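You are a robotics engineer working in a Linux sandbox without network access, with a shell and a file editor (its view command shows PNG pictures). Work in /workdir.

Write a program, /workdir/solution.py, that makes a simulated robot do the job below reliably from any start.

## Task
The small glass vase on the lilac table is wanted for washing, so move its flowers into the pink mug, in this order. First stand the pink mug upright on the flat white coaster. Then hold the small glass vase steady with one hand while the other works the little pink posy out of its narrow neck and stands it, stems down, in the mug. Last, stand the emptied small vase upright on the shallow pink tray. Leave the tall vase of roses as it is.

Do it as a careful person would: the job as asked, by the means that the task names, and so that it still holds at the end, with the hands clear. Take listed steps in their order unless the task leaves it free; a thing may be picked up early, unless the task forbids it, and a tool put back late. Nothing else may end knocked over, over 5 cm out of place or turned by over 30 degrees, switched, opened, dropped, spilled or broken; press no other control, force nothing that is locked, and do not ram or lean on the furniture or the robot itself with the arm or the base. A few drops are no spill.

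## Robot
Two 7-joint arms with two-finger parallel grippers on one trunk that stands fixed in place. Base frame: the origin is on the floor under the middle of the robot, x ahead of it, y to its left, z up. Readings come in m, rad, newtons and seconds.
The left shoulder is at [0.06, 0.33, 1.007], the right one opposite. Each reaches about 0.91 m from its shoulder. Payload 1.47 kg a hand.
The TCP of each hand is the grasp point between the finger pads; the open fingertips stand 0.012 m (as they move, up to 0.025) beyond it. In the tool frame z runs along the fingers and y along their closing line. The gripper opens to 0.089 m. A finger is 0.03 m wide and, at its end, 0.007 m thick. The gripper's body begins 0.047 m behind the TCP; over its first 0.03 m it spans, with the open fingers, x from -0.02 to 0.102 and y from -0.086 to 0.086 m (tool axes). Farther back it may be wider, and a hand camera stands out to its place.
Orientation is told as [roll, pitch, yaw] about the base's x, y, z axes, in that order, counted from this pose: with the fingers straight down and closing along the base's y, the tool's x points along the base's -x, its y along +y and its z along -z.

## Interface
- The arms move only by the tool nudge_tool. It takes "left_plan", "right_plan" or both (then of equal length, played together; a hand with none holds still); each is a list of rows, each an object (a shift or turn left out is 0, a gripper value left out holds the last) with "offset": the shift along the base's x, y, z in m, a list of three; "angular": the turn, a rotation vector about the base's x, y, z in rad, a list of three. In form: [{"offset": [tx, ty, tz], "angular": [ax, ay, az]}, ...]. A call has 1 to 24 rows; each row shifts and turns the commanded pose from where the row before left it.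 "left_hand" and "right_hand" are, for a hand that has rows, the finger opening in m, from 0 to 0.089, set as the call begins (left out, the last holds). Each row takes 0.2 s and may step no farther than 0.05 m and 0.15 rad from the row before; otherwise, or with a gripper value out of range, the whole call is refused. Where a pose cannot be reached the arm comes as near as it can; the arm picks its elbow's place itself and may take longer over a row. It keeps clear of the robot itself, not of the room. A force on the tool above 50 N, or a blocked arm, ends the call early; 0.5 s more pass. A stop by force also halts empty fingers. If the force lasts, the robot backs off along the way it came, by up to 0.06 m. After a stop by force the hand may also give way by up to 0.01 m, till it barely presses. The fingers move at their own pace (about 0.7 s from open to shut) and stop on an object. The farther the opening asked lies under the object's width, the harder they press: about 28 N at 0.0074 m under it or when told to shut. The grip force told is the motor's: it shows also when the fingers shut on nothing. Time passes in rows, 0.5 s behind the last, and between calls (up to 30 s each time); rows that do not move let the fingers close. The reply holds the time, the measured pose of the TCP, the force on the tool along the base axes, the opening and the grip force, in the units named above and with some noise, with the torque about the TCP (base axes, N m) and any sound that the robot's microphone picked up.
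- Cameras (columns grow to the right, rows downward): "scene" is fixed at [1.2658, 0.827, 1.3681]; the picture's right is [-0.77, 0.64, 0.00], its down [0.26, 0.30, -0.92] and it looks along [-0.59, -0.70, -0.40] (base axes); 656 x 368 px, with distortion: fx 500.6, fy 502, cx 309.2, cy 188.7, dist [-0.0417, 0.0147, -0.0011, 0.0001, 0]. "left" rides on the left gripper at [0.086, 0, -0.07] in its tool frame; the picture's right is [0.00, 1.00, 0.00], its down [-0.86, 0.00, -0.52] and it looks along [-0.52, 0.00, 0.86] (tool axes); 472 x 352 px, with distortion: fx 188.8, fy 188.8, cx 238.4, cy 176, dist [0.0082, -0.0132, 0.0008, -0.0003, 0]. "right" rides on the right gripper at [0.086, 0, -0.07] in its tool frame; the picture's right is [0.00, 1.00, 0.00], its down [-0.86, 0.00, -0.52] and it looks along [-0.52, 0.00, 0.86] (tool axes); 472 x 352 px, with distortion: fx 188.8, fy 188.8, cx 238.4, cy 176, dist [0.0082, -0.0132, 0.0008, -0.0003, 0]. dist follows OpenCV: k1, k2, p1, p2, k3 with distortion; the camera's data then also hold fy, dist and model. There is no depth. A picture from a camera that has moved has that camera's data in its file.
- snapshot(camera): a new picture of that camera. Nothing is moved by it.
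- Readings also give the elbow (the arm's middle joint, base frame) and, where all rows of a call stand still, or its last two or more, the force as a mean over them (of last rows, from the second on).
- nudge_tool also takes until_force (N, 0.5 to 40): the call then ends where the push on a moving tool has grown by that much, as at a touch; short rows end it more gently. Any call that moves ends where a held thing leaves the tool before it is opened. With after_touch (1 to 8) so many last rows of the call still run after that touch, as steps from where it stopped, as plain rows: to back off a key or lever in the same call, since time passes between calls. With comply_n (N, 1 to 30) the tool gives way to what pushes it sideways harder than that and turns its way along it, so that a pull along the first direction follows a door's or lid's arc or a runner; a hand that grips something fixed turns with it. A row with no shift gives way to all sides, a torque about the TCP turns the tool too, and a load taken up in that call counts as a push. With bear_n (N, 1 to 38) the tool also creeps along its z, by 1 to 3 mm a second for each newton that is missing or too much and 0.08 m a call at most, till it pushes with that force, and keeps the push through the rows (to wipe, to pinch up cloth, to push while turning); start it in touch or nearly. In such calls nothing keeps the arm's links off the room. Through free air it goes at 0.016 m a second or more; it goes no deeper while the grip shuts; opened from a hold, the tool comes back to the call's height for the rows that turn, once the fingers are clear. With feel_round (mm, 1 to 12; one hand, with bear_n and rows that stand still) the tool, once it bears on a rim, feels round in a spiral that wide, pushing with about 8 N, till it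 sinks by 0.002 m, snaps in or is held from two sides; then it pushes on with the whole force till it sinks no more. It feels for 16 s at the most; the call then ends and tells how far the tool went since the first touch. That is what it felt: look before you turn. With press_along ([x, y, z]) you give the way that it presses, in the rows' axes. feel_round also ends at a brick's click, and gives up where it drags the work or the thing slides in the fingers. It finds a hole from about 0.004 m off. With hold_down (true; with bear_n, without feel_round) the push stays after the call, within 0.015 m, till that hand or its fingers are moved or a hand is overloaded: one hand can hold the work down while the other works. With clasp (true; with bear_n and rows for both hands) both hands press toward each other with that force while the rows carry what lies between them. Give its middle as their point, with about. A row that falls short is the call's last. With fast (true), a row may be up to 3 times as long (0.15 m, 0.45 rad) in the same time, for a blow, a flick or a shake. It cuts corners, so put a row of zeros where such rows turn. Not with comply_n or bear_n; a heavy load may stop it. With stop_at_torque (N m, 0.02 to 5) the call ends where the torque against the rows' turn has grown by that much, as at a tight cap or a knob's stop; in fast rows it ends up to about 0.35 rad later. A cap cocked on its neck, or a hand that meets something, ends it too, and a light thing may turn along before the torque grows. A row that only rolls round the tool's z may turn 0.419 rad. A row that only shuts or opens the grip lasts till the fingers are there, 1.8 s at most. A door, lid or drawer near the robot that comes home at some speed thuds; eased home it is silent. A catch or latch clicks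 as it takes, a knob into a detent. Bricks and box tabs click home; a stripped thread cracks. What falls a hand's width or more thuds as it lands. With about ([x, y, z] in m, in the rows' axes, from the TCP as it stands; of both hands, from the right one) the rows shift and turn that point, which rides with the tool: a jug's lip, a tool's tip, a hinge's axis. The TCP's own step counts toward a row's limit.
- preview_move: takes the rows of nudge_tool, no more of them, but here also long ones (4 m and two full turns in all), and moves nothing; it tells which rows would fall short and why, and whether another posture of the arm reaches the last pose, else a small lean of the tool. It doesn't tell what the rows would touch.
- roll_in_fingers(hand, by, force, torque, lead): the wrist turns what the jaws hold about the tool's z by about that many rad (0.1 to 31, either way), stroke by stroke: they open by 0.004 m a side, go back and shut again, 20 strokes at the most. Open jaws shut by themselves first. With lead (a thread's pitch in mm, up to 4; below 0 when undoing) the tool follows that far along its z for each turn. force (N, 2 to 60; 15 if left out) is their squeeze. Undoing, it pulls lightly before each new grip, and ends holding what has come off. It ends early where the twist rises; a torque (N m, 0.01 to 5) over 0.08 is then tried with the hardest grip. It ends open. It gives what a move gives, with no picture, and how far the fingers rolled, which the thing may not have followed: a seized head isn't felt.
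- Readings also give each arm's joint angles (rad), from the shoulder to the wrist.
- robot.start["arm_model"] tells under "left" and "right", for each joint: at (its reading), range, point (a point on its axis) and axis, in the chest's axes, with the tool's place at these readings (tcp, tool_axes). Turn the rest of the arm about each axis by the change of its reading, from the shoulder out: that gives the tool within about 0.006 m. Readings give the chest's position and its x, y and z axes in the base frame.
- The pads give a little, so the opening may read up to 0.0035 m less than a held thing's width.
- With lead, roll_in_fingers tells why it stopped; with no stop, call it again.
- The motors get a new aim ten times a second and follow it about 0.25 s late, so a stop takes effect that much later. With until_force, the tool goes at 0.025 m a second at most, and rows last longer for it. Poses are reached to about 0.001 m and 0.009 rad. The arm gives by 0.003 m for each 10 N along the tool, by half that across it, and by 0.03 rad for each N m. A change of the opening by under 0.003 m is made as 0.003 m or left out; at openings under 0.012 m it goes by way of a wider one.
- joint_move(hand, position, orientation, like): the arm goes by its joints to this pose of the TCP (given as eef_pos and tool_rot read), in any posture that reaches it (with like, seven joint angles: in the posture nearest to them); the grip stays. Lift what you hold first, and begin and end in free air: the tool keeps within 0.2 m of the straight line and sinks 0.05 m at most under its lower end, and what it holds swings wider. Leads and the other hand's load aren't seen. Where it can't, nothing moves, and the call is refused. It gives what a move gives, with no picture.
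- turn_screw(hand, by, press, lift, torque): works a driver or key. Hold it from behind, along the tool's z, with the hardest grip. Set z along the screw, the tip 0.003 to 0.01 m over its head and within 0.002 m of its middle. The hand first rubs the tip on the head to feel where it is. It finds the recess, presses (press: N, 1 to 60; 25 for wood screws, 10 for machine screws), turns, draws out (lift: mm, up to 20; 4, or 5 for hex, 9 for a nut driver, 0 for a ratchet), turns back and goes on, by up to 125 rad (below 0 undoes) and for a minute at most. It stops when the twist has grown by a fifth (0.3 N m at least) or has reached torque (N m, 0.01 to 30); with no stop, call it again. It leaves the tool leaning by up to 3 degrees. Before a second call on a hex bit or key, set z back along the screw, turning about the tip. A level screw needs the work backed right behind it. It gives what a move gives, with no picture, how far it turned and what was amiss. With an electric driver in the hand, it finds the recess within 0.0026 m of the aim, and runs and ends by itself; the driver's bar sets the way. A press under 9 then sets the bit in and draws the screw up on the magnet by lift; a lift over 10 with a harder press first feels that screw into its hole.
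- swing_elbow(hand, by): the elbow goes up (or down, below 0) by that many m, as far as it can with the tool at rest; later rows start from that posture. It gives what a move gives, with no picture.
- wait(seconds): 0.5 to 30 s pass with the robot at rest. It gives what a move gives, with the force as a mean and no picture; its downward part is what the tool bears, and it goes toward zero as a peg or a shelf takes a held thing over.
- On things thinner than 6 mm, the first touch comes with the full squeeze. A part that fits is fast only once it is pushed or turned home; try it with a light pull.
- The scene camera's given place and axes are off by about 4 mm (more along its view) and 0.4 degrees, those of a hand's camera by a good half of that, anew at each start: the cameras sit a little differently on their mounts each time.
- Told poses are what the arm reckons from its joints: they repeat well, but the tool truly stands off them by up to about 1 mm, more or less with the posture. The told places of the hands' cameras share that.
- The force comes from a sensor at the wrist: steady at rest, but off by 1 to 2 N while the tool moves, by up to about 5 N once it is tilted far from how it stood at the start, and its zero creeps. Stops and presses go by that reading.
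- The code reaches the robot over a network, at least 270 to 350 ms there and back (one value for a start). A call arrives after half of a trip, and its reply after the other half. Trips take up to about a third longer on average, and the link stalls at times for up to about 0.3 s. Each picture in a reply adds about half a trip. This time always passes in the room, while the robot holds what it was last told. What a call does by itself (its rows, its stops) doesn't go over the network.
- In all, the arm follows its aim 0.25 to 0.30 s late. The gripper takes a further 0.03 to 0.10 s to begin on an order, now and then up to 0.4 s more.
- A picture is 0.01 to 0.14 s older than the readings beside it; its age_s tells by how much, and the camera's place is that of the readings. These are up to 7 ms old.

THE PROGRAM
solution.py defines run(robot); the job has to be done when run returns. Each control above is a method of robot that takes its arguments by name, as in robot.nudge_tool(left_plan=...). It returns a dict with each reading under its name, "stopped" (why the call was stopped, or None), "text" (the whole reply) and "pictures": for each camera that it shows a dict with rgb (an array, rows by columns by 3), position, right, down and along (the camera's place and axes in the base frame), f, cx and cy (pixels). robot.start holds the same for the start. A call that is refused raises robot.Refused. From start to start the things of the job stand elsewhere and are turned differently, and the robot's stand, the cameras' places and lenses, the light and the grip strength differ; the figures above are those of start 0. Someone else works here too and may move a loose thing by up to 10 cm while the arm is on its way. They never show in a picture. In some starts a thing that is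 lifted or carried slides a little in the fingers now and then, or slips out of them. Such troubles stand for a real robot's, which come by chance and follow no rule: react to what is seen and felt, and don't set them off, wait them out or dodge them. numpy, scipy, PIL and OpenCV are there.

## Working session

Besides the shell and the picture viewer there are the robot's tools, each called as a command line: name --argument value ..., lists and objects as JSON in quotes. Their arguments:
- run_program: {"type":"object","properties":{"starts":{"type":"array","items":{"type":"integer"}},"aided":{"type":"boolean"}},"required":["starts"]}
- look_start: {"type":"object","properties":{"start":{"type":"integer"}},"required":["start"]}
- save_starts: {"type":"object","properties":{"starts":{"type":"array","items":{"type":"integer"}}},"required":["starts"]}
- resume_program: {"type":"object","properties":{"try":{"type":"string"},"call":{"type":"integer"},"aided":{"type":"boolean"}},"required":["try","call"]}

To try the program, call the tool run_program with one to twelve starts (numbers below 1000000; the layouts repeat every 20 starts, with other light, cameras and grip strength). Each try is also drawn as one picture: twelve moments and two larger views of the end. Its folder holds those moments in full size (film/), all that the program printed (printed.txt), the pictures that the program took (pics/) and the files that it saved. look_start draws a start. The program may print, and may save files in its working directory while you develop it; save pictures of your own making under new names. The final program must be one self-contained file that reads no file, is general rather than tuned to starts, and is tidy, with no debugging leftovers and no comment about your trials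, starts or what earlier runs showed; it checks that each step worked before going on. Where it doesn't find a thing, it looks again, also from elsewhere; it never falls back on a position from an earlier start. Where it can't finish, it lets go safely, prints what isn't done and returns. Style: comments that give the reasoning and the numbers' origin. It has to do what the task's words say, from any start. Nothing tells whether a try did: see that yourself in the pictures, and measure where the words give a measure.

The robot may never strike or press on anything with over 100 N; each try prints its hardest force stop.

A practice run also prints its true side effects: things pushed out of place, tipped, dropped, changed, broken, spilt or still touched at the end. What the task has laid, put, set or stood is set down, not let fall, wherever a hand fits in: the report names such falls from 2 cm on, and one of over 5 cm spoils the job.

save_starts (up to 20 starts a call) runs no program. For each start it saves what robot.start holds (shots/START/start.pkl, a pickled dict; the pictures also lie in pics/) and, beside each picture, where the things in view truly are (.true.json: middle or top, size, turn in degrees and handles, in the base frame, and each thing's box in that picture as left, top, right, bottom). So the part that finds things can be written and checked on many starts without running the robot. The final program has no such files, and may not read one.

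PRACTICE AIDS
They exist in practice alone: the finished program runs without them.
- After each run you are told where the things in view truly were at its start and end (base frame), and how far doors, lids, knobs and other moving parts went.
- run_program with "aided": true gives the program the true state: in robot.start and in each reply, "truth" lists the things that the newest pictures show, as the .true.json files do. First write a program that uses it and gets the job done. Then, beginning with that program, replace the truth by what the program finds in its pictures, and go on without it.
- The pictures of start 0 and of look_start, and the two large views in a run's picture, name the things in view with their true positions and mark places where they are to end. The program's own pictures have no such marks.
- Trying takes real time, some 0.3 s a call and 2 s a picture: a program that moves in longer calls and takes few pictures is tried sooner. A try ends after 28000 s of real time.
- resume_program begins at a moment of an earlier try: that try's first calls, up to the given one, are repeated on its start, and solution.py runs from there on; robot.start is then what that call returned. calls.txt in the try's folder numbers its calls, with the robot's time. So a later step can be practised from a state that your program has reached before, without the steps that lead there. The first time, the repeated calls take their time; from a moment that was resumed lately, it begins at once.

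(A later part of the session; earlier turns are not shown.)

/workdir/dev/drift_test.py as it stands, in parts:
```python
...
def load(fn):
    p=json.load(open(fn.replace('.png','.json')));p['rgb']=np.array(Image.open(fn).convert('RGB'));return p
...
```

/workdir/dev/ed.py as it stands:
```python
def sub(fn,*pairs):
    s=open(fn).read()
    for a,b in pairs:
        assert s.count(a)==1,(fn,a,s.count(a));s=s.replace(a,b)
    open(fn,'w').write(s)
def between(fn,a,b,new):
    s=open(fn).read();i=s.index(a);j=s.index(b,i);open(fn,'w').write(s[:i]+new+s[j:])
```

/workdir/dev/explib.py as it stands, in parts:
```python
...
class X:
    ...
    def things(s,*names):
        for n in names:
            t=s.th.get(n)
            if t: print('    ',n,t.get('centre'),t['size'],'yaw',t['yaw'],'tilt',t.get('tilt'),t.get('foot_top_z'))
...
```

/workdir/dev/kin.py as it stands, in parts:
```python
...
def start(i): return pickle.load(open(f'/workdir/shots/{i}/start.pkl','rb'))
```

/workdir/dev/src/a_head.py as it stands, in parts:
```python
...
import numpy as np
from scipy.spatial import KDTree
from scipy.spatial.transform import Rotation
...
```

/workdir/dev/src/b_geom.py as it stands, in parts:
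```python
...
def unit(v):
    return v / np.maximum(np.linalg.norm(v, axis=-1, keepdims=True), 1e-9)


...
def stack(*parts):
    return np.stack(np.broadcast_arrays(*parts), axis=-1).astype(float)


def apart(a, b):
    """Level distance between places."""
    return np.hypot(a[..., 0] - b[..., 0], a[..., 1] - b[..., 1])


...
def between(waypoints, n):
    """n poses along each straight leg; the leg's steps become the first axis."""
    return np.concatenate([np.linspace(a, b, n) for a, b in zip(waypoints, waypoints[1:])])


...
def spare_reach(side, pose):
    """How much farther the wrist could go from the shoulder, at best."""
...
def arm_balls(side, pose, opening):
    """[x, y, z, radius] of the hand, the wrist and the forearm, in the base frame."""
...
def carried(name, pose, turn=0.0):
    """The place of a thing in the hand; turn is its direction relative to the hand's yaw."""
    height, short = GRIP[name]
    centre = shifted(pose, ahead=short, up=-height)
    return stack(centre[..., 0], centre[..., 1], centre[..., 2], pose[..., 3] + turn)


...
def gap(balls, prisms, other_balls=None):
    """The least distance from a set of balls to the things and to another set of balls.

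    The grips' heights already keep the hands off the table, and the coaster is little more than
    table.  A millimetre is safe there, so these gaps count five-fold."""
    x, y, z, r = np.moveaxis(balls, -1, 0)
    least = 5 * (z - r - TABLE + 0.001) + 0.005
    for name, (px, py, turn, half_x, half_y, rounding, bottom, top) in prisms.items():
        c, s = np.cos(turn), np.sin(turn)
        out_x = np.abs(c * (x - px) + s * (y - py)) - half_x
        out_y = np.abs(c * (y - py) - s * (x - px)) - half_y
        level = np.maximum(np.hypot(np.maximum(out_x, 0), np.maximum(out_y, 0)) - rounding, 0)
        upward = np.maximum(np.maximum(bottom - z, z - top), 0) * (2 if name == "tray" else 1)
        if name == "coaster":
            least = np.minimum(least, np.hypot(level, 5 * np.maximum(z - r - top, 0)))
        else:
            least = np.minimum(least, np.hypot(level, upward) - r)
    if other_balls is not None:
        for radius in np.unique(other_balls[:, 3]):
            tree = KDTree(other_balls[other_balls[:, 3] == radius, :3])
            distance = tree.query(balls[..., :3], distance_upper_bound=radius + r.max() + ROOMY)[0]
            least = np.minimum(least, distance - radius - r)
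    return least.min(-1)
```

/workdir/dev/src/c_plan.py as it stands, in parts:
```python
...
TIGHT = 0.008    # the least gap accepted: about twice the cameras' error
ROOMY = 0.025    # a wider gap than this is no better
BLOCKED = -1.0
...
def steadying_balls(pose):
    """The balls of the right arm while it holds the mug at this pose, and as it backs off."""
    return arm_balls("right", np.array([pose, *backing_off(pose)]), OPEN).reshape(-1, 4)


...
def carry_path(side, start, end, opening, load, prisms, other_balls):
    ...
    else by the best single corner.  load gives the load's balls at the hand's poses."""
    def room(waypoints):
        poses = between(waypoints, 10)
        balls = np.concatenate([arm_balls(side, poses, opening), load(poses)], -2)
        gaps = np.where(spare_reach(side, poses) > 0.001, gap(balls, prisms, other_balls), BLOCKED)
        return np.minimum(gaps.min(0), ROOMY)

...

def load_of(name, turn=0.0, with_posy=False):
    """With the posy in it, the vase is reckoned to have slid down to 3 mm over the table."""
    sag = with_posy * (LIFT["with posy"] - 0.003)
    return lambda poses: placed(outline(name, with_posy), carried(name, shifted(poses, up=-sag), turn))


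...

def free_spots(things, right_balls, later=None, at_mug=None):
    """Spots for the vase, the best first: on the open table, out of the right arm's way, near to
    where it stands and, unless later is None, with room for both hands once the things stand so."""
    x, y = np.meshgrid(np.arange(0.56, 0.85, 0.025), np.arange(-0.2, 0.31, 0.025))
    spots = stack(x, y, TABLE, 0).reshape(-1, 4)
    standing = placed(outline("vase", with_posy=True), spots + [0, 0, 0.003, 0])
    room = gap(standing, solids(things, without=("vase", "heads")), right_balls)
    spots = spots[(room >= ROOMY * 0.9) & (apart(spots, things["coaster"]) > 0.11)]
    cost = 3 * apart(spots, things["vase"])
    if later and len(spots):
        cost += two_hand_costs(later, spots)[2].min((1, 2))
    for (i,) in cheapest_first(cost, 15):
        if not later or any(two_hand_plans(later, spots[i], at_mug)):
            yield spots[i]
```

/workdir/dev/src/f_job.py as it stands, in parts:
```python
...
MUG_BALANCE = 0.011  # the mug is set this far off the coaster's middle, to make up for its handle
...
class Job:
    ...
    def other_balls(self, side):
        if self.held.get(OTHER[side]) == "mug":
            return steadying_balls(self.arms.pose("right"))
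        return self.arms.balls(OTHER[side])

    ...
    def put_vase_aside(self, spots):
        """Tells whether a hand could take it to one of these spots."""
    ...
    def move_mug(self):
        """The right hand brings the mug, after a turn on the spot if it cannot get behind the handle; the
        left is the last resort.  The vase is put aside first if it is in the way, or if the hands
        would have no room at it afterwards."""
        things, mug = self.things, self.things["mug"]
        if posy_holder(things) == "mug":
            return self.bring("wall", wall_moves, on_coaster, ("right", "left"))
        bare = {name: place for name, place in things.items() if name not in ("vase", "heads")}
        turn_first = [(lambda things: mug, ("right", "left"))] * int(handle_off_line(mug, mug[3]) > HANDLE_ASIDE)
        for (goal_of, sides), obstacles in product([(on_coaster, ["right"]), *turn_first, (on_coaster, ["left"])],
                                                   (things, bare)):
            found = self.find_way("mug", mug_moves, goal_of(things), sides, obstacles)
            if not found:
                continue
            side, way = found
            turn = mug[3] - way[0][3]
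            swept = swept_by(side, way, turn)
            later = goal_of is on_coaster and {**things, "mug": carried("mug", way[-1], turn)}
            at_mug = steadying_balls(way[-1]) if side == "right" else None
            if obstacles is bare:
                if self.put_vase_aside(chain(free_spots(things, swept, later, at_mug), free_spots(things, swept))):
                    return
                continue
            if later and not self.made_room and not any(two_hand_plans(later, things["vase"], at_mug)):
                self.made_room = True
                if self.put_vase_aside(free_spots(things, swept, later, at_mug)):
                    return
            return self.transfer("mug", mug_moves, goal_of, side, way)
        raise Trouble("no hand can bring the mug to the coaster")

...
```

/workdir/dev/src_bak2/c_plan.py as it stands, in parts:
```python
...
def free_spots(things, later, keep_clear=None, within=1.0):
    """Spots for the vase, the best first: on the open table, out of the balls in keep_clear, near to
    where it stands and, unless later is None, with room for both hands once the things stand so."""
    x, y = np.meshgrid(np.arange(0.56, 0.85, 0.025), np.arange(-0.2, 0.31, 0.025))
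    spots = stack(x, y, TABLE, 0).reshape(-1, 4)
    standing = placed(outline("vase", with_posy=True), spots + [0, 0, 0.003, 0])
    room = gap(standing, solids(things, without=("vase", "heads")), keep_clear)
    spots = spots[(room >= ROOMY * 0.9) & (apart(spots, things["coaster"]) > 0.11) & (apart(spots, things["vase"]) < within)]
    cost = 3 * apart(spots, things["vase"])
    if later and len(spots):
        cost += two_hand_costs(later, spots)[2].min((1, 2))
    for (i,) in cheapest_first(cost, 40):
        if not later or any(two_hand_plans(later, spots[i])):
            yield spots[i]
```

```bash
cd /workdir/dev; export OMP_NUM_THREADS=1 OPENBLAS_NUM_THREADS=1; python - <<'EOF'
from ed import *
between('src/b_geom.py','        for radius in np.unique','    return least.min(-1)','''        distance = cdist(balls[..., :3].reshape(-1, 3), other_balls[:, :3]) - other_balls[:, 3]
        least = np.minimum(least, distance.min(1).reshape(r.shape) - r)
''')
sub('src/a_head.py',('from scipy.spatial import KDTree','from scipy.spatial.distance import cdist'))
between('src/c_plan.py','    def room(waypoints):','def load_of(','''    def room(poses):
        balls = np.concatenate([arm_balls(side, poses, opening), load(poses)], -2)
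        gaps = np.where(spare_reach(side, poses) > 0.001, gap(balls, prisms, other_balls), BLOCKED)
        return np.minimum(gaps.min(0), ROOMY)

    straight, ends = room(between([start, end], 10)), room(np.array([start, end]))
    if ends < TIGHT / 2:
        return None
    if straight >= max(TIGHT / 2, min(0.015, ends) - 0.001):
        return [start, end]
    x, y, yaw = np.meshgrid(np.arange(0.5, 0.9, 0.055), np.arange(-0.27, 0.33, 0.055),
                            np.linspace(start[3], end[3], 3))
    corners = stack(x, y, max(start[2], end[2]), yaw, start[4]).reshape(-1, 5)
    corners = corners[room(corners[None]) >= TIGHT / 2]
    if len(corners):
        rooms = room(between(np.broadcast_arrays(start, corners, end), 10))
        length = apart(corners, start) + apart(corners, end)
        best = np.argmin(np.where(rooms >= TIGHT / 2, length - 10 * rooms, np.inf))
        if rooms[best] >= max(TIGHT / 2, straight + 0.002):
            return [start, corners[best], end]
    return [start, end] if straight >= TIGHT / 2 else None


''')
sub('src/c_plan.py',(', at_mug=None)',', at_mug=None, within=1.0)'),('(apart(spots, things["coaster"]) > 0.11)]','(apart(spots, things["coaster"]) > 0.11) & (apart(spots, things["vase"]) < within)]'))
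sub('src/f_job.py',('''            later = goal_of is on_coaster and {**things, "mug": carried("mug", way[-1], turn)}
            at_mug = steadying_balls(way[-1]) if side == "right" else None
''','''            # The mug is reckoned to end off its mark by as much as it may, toward the vase.
            release = way[-1] + [*1.5 * MUG_BALANCE * unit((things["vase"] - way[-1][:4])[:2]), 0, 0, 0]
            later = goal_of is on_coaster and {**things, "mug": carried("mug", release, turn)}
            at_mug = steadying_balls(release) if side == "right" else None
'''),('if self.put_vase_aside(free_spots(things, swept, later, at_mug)):','if self.put_vase_aside(free_spots(things, swept, later, at_mug, within=0.15)):'))
EOF
timeout 300 python plantest.py
```

```text
0 l:mug(0.64 0.02 y42 p55) r:mug(0.61 -0.14 y58 p55) l:vase(0.80 -0.06 y-57 p14) STEADY L-57 R62 in47 tray-28/4 slide:right 1s
1 r:mug(0.71 -0.29 y54 p55) STEADY L-83 R45 in32 tray-83/4 slide:right 0s
2 l:vase(0.58 0.16 y-47 p14) r:mug(0.87 0.02 y43 p30) STEADY L-47 R71 in36 tray-24/4 slide:right 1s
3 l:vase(0.63 0.06 y-44 p14) r:mug(0.82 -0.06 y39 p55) STEADY L-49 R67 in48 tray-24/4 slide:right 1s
4 l:vase(0.60 0.04 y-58 p14) r:mug(0.78 -0.11 y37 p55) STEADY L-58 R61 in45 tray-84/4 slide:right 1s
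5 r:mug(0.71 -0.18 y42 p55) STEADY L-86 R47 in41 tray-24/4 slide:right 0s
6 l:vase(0.63 0.06 y-44 p14) r:mug(0.75 -0.07 y40 p55) STEADY L-49 R67 in49 tray-24/4 slide:right 1s
7 r:mug(0.71 -0.18 y32 p55) STEADY L-86 R47 in41 tray-24/4 slide:right 0s
8 l:vase(0.76 0.19 y-81 p14) r:mug(0.67 -0.09 y41 p75) STEADY L-81 R39 in49 tray-24/4 slide:right 1s
9 l:vase(0.76 0.14 y-85 p14) r:mug(0.81 -0.07 y49 p60) STEADY L-80 R52 in38 tray-24/4 slide:right 1s
10 l:vase(0.78 0.09 y-73 p14) r:mug(0.87 -0.13 y34 p50) STEADY L-68 R58 in43 tray-83/4 slide:right 1s
11 l:vase(0.75 0.16 y-48 p14) r:mug(0.88 -0.12 y34 p35) STEADY L-63 R53 in43 tray-83/4 slide:right 1s
12 l:vase(0.83 0.03 y-50 p14) r:mug(0.64 -0.01 y49 p55) STEADY L-60 R53 in58 tray-24/4 slide:right 1s
13 r:mug(0.71 -0.13 y37 p60) STEADY L-83 R45 in45 tray-24/4 slide:right 0s
14 l:mug(0.52 -0.03 y32 p55) l:vase(0.76 0.14 y-85 p14) r:mug(0.80 -0.07 y59 p55) STEADY L-80 R52 in48 tray-24/4 slide:right 1s
15 l:vase(0.81 0.09 y-77 p14) r:mug(0.84 -0.11 y45 p50) STEADY L-77 R47 in44 tray-28/4 slide:right 1s
16 l:vase(0.83 0.01 y-67 p14) r:mug(0.70 -0.28 y34 p55) STEADY L-67 R42 in33 tray-82/4 slide:right 1s
17 l:vase(0.76 0.14 y-85 p14) r:mug(0.83 -0.08 y18 p65) STEADY L-80 R62 in46 tray-24/4 slide:right 1s
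18 l:vase(0.63 0.08 y-37 p14) r:mug(0.78 -0.07 y40 p55) STEADY L-47 R69 in48 tray-24/4 slide:right 1s
19 l:vase(0.76 0.19 y-81 p14) r:mug(0.70 -0.08 y81 p55) STEADY L-81 R49 in50 tray-24/4 slide:right 1s
```

```bash
cd /workdir/dev; wc -l src/*; cat src/a_head.py; cat src/f_job.py
```

```text
   77 src/a_head.py
  202 src/b_geom.py
  253 src/c_plan.py
  130 src/d_arms.py
  323 src/e_eyes.py
   21 src/e_stub.py
  392 src/f_job.py
   51 src/x_exp.py
   87 src/y_log.py
 1536 total
"""Move the posy from the small glass vase into the pink mug, and the vase onto the tray.

1. The right hand stands the mug on the coaster, its handle facing away from the hand.
2. The left hand holds the vase on the table; the right hand takes the stems between the
   vase's lip and the flower heads, draws them out and stands them in the mug.
3. The left hand stands the empty vase on the tray.

Both hands need a clear, level run-up to the vase.  Where there is none, or where the flowers
are in the mug's way, the vase is first carried a little aside.

Every step is a loop of look, plan, act and look again, so a thing that somebody has moved or
that has slipped from the fingers is simply found anew.

A hand's pose is [x, y, z, yaw, pitch]: its fingers point along yaw, dip by pitch and close
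level, and its camera is on top.  A thing's place is [x, y, z, turn].  Units: m, rad, N.
"""
from contextlib import suppress
from itertools import chain, product

import cv2
import numpy as np
from scipy.spatial.distance import cdist
from scipy.spatial.transform import Rotation

deg = np.radians

# Sizes, measured in camera pictures rectified to scale.
TABLE = 0.761                        # top of the runner; the bare table is 1 mm lower
MUG_RADIUS, MUG_HEIGHT = 0.039, 0.095
HANDLE_REACH = 0.077                 # from the mug's axis
COASTER_HALF, COASTER_HEIGHT = 0.0475, 0.004
TRAY_HALF, TRAY_HEIGHT, TRAY_FLOOR = (0.070, 0.055), 0.015, 0.003
VASE_RADIUS, VASE_HEIGHT = 0.029, 0.068
HEADS_RADIUS, HEADS_HALF_HEIGHT = 0.055, 0.028
HEADS_ABOVE_FOOT = 0.114             # middle of the flower heads over the foot of the vase
POSY_LEAN = 0.028                    # the heads' shift when the posy leans its 20 degrees

# The robot, from its description and its arm model.
OPEN = 0.089
FINGER_HALF_WIDTH = 0.015
SHOULDER = {"left": np.array([0.06, 0.33, 1.007]), "right": np.array([0.06, -0.33, 1.007])}
UPPER_ARM, FOREARM = 0.2976, 0.3511
WRIST_BEHIND, WRIST_ASIDE = 0.247, 0.076     # the wrist's centre, from the TCP
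INWARD = {"left": -1, "right": 1}            # the sign of a yaw toward the robot's middle
OTHER = {"left": "right", "right": "left"}

# At rest the hands wait high up at their own sides, where each camera sees the whole work area.
HOME = {side: np.array([0.43, -0.27 * s, 1.04, deg(32) * s, deg(36)]) for side, s in INWARD.items()}
# Other places to look from: down onto the table's middle, from its sides, and out to its sides.
LOOKOUTS = [{side: np.array([x, -y * s, 1.05, deg(yaw) * s, deg(pitch)]) for side, s in INWARD.items()}
            for x, y, yaw, pitch in ((0.6, 0.15, 20, 65), (0.58, 0.38, 60, 45), (0.47, 0.3, 0, 55))]
HOME_POSTURE = [-0.1, -0.4, 0.2, 2.3, 0.7, 0.7, -0.9]    # elbow up, wrist in mid-range
FLY = 1.0        # at this height the lowest part of a hand is 4 cm above the flowers
RUN_UP = 0.085   # a grip is approached along the fingers from here, just clear of the thing

# Grips: the TCP's height over the thing's foot, and how far it stops short of the thing's axis.
GRIP = {
    "mug": (MUG_HEIGHT - 0.014, 0.003),    # from above, with just the pads under the rim
    "wall": (0.06, 0.008),                 # the mug from the side, under its flowers
    "vase": (0.045, 0.012),                # as low as the box under the gripper allows
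    # The finger's lower edge just over the vase's lip, and the fingers' ends beyond the stems.
    "stems": (VASE_HEIGHT + FINGER_HALF_WIDTH + 0.002, -0.015)}
THING = {"mug": "mug", "wall": "mug", "vase": "vase", "stems": "vase"}    # what each grip is aimed at
WIDTH = {"mug": 2 * MUG_RADIUS, "wall": 2 * MUG_RADIUS, "vase": 2 * VASE_RADIUS}
# An empty thing is lifted a centimetre higher than it can slide in the fingers.  If it slips, it
# leaves them, which stops the arm at once, and is not dragged into other things unnoticed.  With
# flowers in it, it could topple in that fall, so it stays low and goes around everything.
LIFT = {"mug": 0.038, "vase": 0.036, "with posy": 0.015}
HOLD_PITCH = deg(7)
STEMS_OPENING = 0.062    # lets in the fan of stems, yet passes under most of the heads
HANDS_APART = deg(104)   # from this angle on the two grippers' knuckles miss each other


class Trouble(Exception):
    """Something did not go as planned; the step starts over with a new look."""


# ---------------------------------------------------------------------------------------------
# The job
# ---------------------------------------------------------------------------------------------

MOVED = 0.02         # a thing that is found this far from where it was needs a new plan
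SQUEEZE = 0.008      # the fingers are asked this far under a thing's width: the full grip
MUG_BALANCE = 0.011  # the mug is set this far off the coaster's middle, to make up for its handle
POSY_SPRING = 0.012  # the fan of stems slides this far off the fingers' ends as they open
STRAYED = 0.03       # how far the coaster may creep: the 5 cm allowed, less the cameras' error
ATTEMPTS = 12        # the longest job has five moves; the rest are for mishaps


def on_coaster(things):
    return things["coaster"] + [0, 0, COASTER_HEIGHT, 0]


def on_tray(things):
    return things["tray"] + [0, 0, TRAY_FLOOR, 0]


def toward_handle(place, turn, distance):
    return place + [distance * np.cos(turn), distance * np.sin(turn), 0, 0]


def mug_is_placed(things):
    """Within 15 mm of the middle, the mug's foot is wholly on the coaster."""
    mug = things["mug"]
    return bool(apart(toward_handle(mug, mug[3], MUG_BALANCE * 0.7), things["coaster"]) < 0.015)


class Job:
    def __init__(self, robot):
        self.arms = Arms(robot)
        self.eyes = Eyes(self.arms)
        self.things = {}
        self.unseen = set()
        self.at_grip = {}      # side: the name of the grip that it has run up to and not yet left
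        self.held = {}         # side: the name of the grip that it has shut
        self.turn = {}         # side: the turn of what it holds, from its own yaw
        self.way_back = {}     # side: the poses that lead back to where it took that
        self.stacked = False   # whether the mug stands on the coaster
        self.seat = None       # where it first stood on it
        self.made_room = False

    # ----- Keeping track of the things -----

    def follow_hands(self):
        """What a hand holds moves with it, and so does what stands in or under that."""
        things = self.things
        for side, name in self.held.items():
            pose = self.arms.pose(side)
            if name == "stems":
                things["heads"] = shifted(pose, ahead=STEMS_AHEAD, up=HEADS_ABOVE_FOOT - GRIP[name][0])[:4]
                continue
            thing, place = THING[name], carried(name, pose, self.turn[side])
            riders = ["heads"] * (posy_holder(things) == thing) + ["coaster"] * (thing == "mug" and self.stacked)
            for rider in riders:
                things[rider] = things[rider] + (place - things[thing]) * [1, 1, 0, 0]
            things[thing] = place

    def look(self):
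        self.follow_hands()
        in_hand = {"heads" if name == "stems" else THING[name] for name in self.held.values()}
        found = self.eyes.look(self.things, in_hand, self.stacked)
        self.unseen = set(NAMES) - set(found)
        self.things = {**self.things, **found}
        return self.things

    def survey(self):
        """Look from home.  What does not show is sought all over the table from other places."""
        free = [side for side in HOME if side not in self.held]
        for side in free:
            self.arms.go_home(side)
        self.look()
        for lookout in LOOKOUTS:
            if self.unseen and not self.held:
                self.things = {name: place for name, place in self.things.items() if name not in self.unseen}
                for side in free:
                    self.arms.fly(side, lookout[side])
                self.look()
        for side in free:
            self.arms.go_home(side)
        if self.unseen:
            raise Trouble("no camera shows the " + " or the ".join(sorted(self.unseen)))
        self.note_seat()

    def note_seat(self):
        self.stacked = mug_is_placed(self.things)
        if self.stacked and self.seat is None:
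            self.seat = self.things["mug"]

    def open_steps(self):
        """What is left to do, in order: each as a complaint and the method that remedies it."""
        things = self.things
        steps = [(self.stacked, "the pink mug is not on the coaster", self.move_mug),
                 (posy_holder(things) == "mug", "the posy is not in the mug", self.move_posy),
                 (apart(things["vase"], things["tray"]) < 0.02, "the small vase is not on the tray", self.move_vase),
                 (not self.stacked or apart(things["mug"], self.seat) < STRAYED,
                  "the coaster has crept from its place", self.slide_coaster_back)]
        return [(complaint, remedy) for done, complaint, remedy in steps if not done]

    # ----- What one hand does with one thing -----

    def other_balls(self, side):
        if self.held.get(OTHER[side]) == "mug":
            return steadying_balls(self.arms.pose("right"))
        return self.arms.balls(OTHER[side])

    def find_way(self, name, moves, goal, sides=("right", "left"), things=None):
        """The first of these hands that is free and has a way from the grip of that name to goal, as
        planned by moves and confirmed by the robot's own preview, and that way; or None."""
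        for side in (side for side in sides if side not in self.held):
            for way in moves(side, things or self.things, goal, self.other_balls(side)):
                if self.arms.can_follow(side, whole_route(name, way)):
                    return side, way
        return None

    def approach(self, side, name, grip, opening):
        """Come down behind the grip.  From above, and again at the start of the run-up, the hand
        looks whether all is still as planned, and corrects its aim."""
        thing = THING[name]
        for high in (True, False):
            before, was = run_up(name, grip)[0], self.things[thing]
            if high:
                self.arms.fly(side, aloft(before), opening)
                if name == "stems":      # the other hand has the vase, so one look will do
                    continue
            else:
                self.arms.move(side, [before], STEADY, opening)
            now = self.look()[thing]
            if thing in self.unseen or apart(now, was) > MOVED or abs(wrap(now[3] - was[3])) > deg(25):
                raise Trouble(f"the {thing} is not as it was")
            grip = np.array([*grip_pose(name, now, grip[3], grip[4])[:2], *grip[2:]])
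            if room_at(side, name, grip, opening, surroundings(self.things, thing)) < TIGHT / 3:
                raise Trouble(f"something is in the {side} hand's way")
        self.at_grip[side] = name
        return grip

    def take(self, side, name, grip):
        grip = self.approach(side, name, grip, OPEN)
        if name == "vase":
            self.arms.move(side, [*run_up(name, grip), grip], CAREFUL)
        else:
            self.arms.move(side, run_up(name, grip), CAREFUL)
            self.arms.straddle(side, grip)
        if abs(self.arms.fingers(side, WIDTH[name] - SQUEEZE) - WIDTH[name]) > 0.005:
            raise Trouble(f"the {side} hand did not get hold of the {THING[name]}")
        self.held[side], self.way_back[side] = name, []
        self.turn[side] = self.things[THING[name]][3] - grip[3]
        return self.arms.pose(side)

    def carry(self, side, waypoints, step):
        """Move with a load.  The robot stops where that gives in the fingers.  If they have gone on to
        the opening that was asked of them it has slipped out; else it has only settled."""
        name = self.held[side]
        for _ in range(3):
            way = [self.arms.pose(side), *waypoints]
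            stopped = self.arms.send(side, subdivided(way, step))
            self.follow_hands()
            leg = np.argmin(np.linalg.norm(between(way, 10) - self.arms.pose(side), axis=1)) // 10
            self.way_back[side][:0], waypoints = way[leg::-1], waypoints[leg:]
            if self.arms.opening(side) < (0.004 if name == "stems" else WIDTH[name] - SQUEEZE + 0.002):
                del self.held[side]
                if name != "stems" and posy_holder(self.things) != THING[name]:
                    del self.at_grip[side]     # no flowers hang over the fingers: straight up is safest
                raise Trouble(f"the {name} slipped from the {side} hand")
            if "left the tool" not in str(stopped):
                break
        self.arms.check_arrival(side, waypoints[-1], stopped)

    def set_down(self, side, release):
        """Lower the load by touch, since it may have slid in the fingers."""
        if apart(self.arms.pose(side), release) > 0.002:
            self.carry(side, [shifted(release, up=self.arms.pose(side)[2] - release[2])], CAREFUL)
        self.arms.lower_until_touch(side, shifted(release, up=-0.004))
        self.follow_hands()

    def let_go(self, side):
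        """Open the hand and back it off the way it came."""
        self.follow_hands()
        if self.arms.opening(side) < OPEN - 0.003:
            self.arms.fingers(side, OPEN)
        self.held.pop(side, None)
        if side in self.at_grip:
            name, pose = self.at_grip.pop(side), self.arms.pose(side)
            # If its load has slid, the hand is high already; any higher, it would catch the flowers.
            slid = max(0, pose[2] - TABLE - GRIP[name][0] - 0.005) * (name != "stems")
            way = run_up(name, shifted(pose, up=-slid))[::-1]
            self.arms.move(side, [shifted(point, up=max(0, pose[2] - point[2])) for point in way], CAREFUL)

    def leave(self, side):
        self.let_go(side)
        self.arms.go_home(side)

    def deliver(self, side, moves, goal_of, way):
        """Carry what the hand holds to its goal.  Over the goal it looks once more."""
        name = self.held[side]
        goal = goal_of(self.things)
        for _ in range(4):
            self.carry(side, way[1:-1], STEADY if name == "mug" else GENTLE)
            goal, planned = goal_of(self.look()), goal
            if apart(goal, planned) < MOVED:
                if goal_of is on_coaster:      # the mug rocks least with its weight over the coaster's middle
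                    goal = toward_handle(goal, self.things["mug"][3], -MUG_BALANCE)
                self.set_down(side, grip_pose(name, goal, way[-1][3], way[-1][4]))
                if goal_of is on_coaster:
                    self.note_seat()
                    if (side, name) == ("right", "mug"):
                        return self.steady_mug()
                return self.leave(side)
            way = next(moves(side, self.things, goal, self.other_balls(side), self.arms.pose(side)), None)
            if way is None:
                break
        raise Trouble(f"there is no way to the {THING[name]}'s place")

    def steady_mug(self):
        """A free mug may rock on the light coaster, so that the two creep over the cloth until the posy
        is in.  To keep that time short, the hand stays until the other one has the vase.  It lets go
        and grips anew, so that the coaster bears all the weight and the mug won't drop by a hair later."""
        for opening in (OPEN, WIDTH["mug"] - SQUEEZE):
            self.arms.fingers("right", opening)
        self.way_back["right"] = []

    def transfer(self, name, moves, goal_of, side, way):
        grip = self.take(side, name, way[0])
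        self.stacked &= THING[name] != "mug"
        self.deliver(side, moves, goal_of, [grip, shifted(grip, up=way[1][2] - grip[2]), *way[2:]])

    def bring(self, name, moves, goal_of, sides):
        found = self.find_way(name, moves, goal_of(self.things), sides)
        if not found:
            raise Trouble(f"no hand can bring the {THING[name]} to its place")
        self.transfer(name, moves, goal_of, *found)

    def withdraw(self):
        """Put back what the hands hold, and bring them home, whatever else fails on the way."""
        for side in ("right", "left"):
            with suppress(Trouble):
                if side in self.held and self.way_back[side]:
                    *way, grip = self.way_back[side]
                    if way:
                        self.arms.move(side, way, GENTLE)
                    self.set_down(side, grip)
            with suppress(Trouble):
                self.leave(side)

    # ----- The steps -----

    def put_vase_aside(self, spots):
        """Tells whether a hand could take it to one of these spots."""
        for spot in spots:
            found = self.find_way("vase", vase_moves, spot, ("left", "right"))
            if found:
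                self.transfer("vase", vase_moves, lambda things: spot, *found)
                return True
        return False

    def move_mug(self):
        """The right hand brings the mug, after a turn on the spot if it cannot get behind the handle; the
        left is the last resort.  The vase is put aside first if it is in the way, or if the hands
        would have no room at it afterwards."""
        things, mug = self.things, self.things["mug"]
        if posy_holder(things) == "mug":
            return self.bring("wall", wall_moves, on_coaster, ("right", "left"))
        bare = {name: place for name, place in things.items() if name not in ("vase", "heads")}
        turn_first = [(lambda things: mug, ("right", "left"))] * int(handle_off_line(mug, mug[3]) > HANDLE_ASIDE)
        for (goal_of, sides), obstacles in product([(on_coaster, ["right"]), *turn_first, (on_coaster, ["left"])],
                                                   (things, bare)):
            found = self.find_way("mug", mug_moves, goal_of(things), sides, obstacles)
            if not found:
                continue
            side, way = found
            turn = mug[3] - way[0][3]
            swept = swept_by(side, way, turn)
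            # The mug is reckoned to end off its mark by as much as it may, toward the vase.
            release = way[-1] + [*1.5 * MUG_BALANCE * unit((things["vase"] - way[-1][:4])[:2]), 0, 0, 0]
            later = goal_of is on_coaster and {**things, "mug": carried("mug", release, turn)}
            at_mug = steadying_balls(release) if side == "right" else None
            if obstacles is bare:
                if self.put_vase_aside(chain(free_spots(things, swept, later, at_mug), free_spots(things, swept))):
                    return
                continue
            if later and not self.made_room and not any(two_hand_plans(later, things["vase"], at_mug)):
                self.made_room = True
                if self.put_vase_aside(free_spots(things, swept, later, at_mug, within=0.15)):
                    return
            return self.transfer("mug", mug_moves, goal_of, side, way)
        raise Trouble("no hand can bring the mug to the coaster")

    def move_posy(self):
        """The left hand keeps its hold on the vase, and takes it on to the tray if it can."""
        things, mug = self.things, self.things["mug"]
        right_balls = self.other_balls("left")
        leaving = backing_off(self.arms.pose("right"))[1:] if "right" in self.held else []
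        for hold, pinch, way in two_hand_plans(things, things["vase"], right_balls):
            if (self.arms.can_follow("left", whole_route("vase", [hold]))
                    and self.arms.can_follow("right", leaving + whole_route("stems", [pinch, *way]))):
                break
        else:
            if not leaving and handle_off_line(mug, mug[3]) > 1.3 * HANDLE_ASIDE:
                return self.move_mug()
            if self.put_vase_aside(free_spots(things, right_balls, things, right_balls)):
                return
            raise Trouble("there is no spot where both hands reach the vase")
        hold = self.take("left", "vase", hold)
        self.arms.lower_until_touch("left", shifted(hold, up=-0.005))
        self.let_go("right")
        self.pull_posy_out(pinch)
        self.stand_posy_in_mug()
        things = self.look()
        if posy_holder(things) != "mug":
            raise Trouble("the posy did not stay in the mug")
        if "left" in self.held:
            ways = vase_moves("left", things, on_tray(things), self.other_balls("left"), self.arms.pose("left"))
            way = next((way for way in ways if self.arms.can_follow("left", whole_route("vase", way)[3:])), None)
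            if way:
                return self.deliver("left", vase_moves, on_tray, way)
            self.leave("left")

    def pull_posy_out(self, pinch):
        pinch = self.approach("right", "stems", pinch, STEMS_OPENING)
        # The fingers come in a little low, under the heads, and rise over the vase's lip to shut.
        self.arms.move("right", [*run_up("stems", pinch), pinch], CAREFUL)
        if self.arms.fingers("right", 0.0) < 0.008:
            raise Trouble("the right hand missed the stems")
        self.held["right"], self.way_back["right"] = "stems", []
        # The posy now leans forward.  Drawn back against the vase's wall, it comes upright again.
        out = pulled_out(pinch)
        self.carry("right", [shifted(pinch, ahead=-0.029, up=0.003), shifted(out, up=-0.068), out], 0.006)

    def stand_posy_in_mug(self):
        for _ in range(5):
            planned = self.things["mug"]
            way = next(posy_moves(self.things, self.arms.pose("right"), self.arms.balls("left")), None)
            if way is None:
                if "left" not in self.held:
                    break
                self.leave("left")       # the vase is empty by now, so this hand can make way
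                self.look()
                continue
            self.carry("right", way[1:-1], STEADY)
            mug = self.look()["mug"]
            if apart(mug, planned) < MOVED:
                # If the mug is creeping, it goes on for a third of the time since the look before.
                over = way[-1] + [*(mug - planned)[:2] * 4 / 3, 0, 0, 0]
                release = shifted(over, ahead=-POSY_SPRING)
                self.carry("right", [shifted(over, up=way[-2][2] - over[2]), shifted(over, up=0.025), release], CAREFUL)
                for opening in (0.055, OPEN):      # in two stages, so that the stems are not flicked
                    self.arms.fingers("right", opening)
                del self.held["right"]
                with suppress(Trouble):
                    self.arms.straddle("right", shifted(release, up=-DUCK))
                return self.leave("right")
        raise Trouble("there is no way to the mug")

    def move_vase(self):
        self.bring("vase", vase_moves, on_tray, ("left", "right"))

    def slide_coaster_back(self):
        """On the cloth, mug and coaster can rock and creep away together.  Pressed down by a
        millimetre and slid slowly, the mug takes the coaster along.  It goes a centimetre
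        beyond its seat, since the coaster lags a little."""
        goal = self.seat + 0.01 * unit((self.seat - self.things["mug"]) * [1, 1, 0, 0])
        found = self.find_way("wall", wall_moves, goal)
        if not found:
            raise Trouble("no hand can slide the mug back")
        side, way = found
        pressed = shifted(self.take(side, "wall", way[0]), up=-0.001)
        self.carry(side, [pressed, shifted(way[-1], up=pressed[2] - way[-1][2])], CREEP)
        self.leave(side)


def run(robot):
    job = Job(robot)
    undone = ["the things of the job were not found"]
    for attempts_left in range(ATTEMPTS, -1, -1):
        try:
            job.survey()
            steps = job.open_steps()
            undone = [complaint for complaint, _ in steps]
            if not steps or not attempts_left:
                break
            if posy_holder(job.things) is None:
                undone.append("the posy has fallen")
                break
            steps[0][1]()
        except Trouble as trouble:
            print(f"Starting over: {trouble}.")
            job.withdraw()
    job.withdraw()
    print(f"Not done: {'; '.join(undone)}." if undone
          else "Done: the posy stands in the mug on the coaster, and the vase on the tray.")
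```

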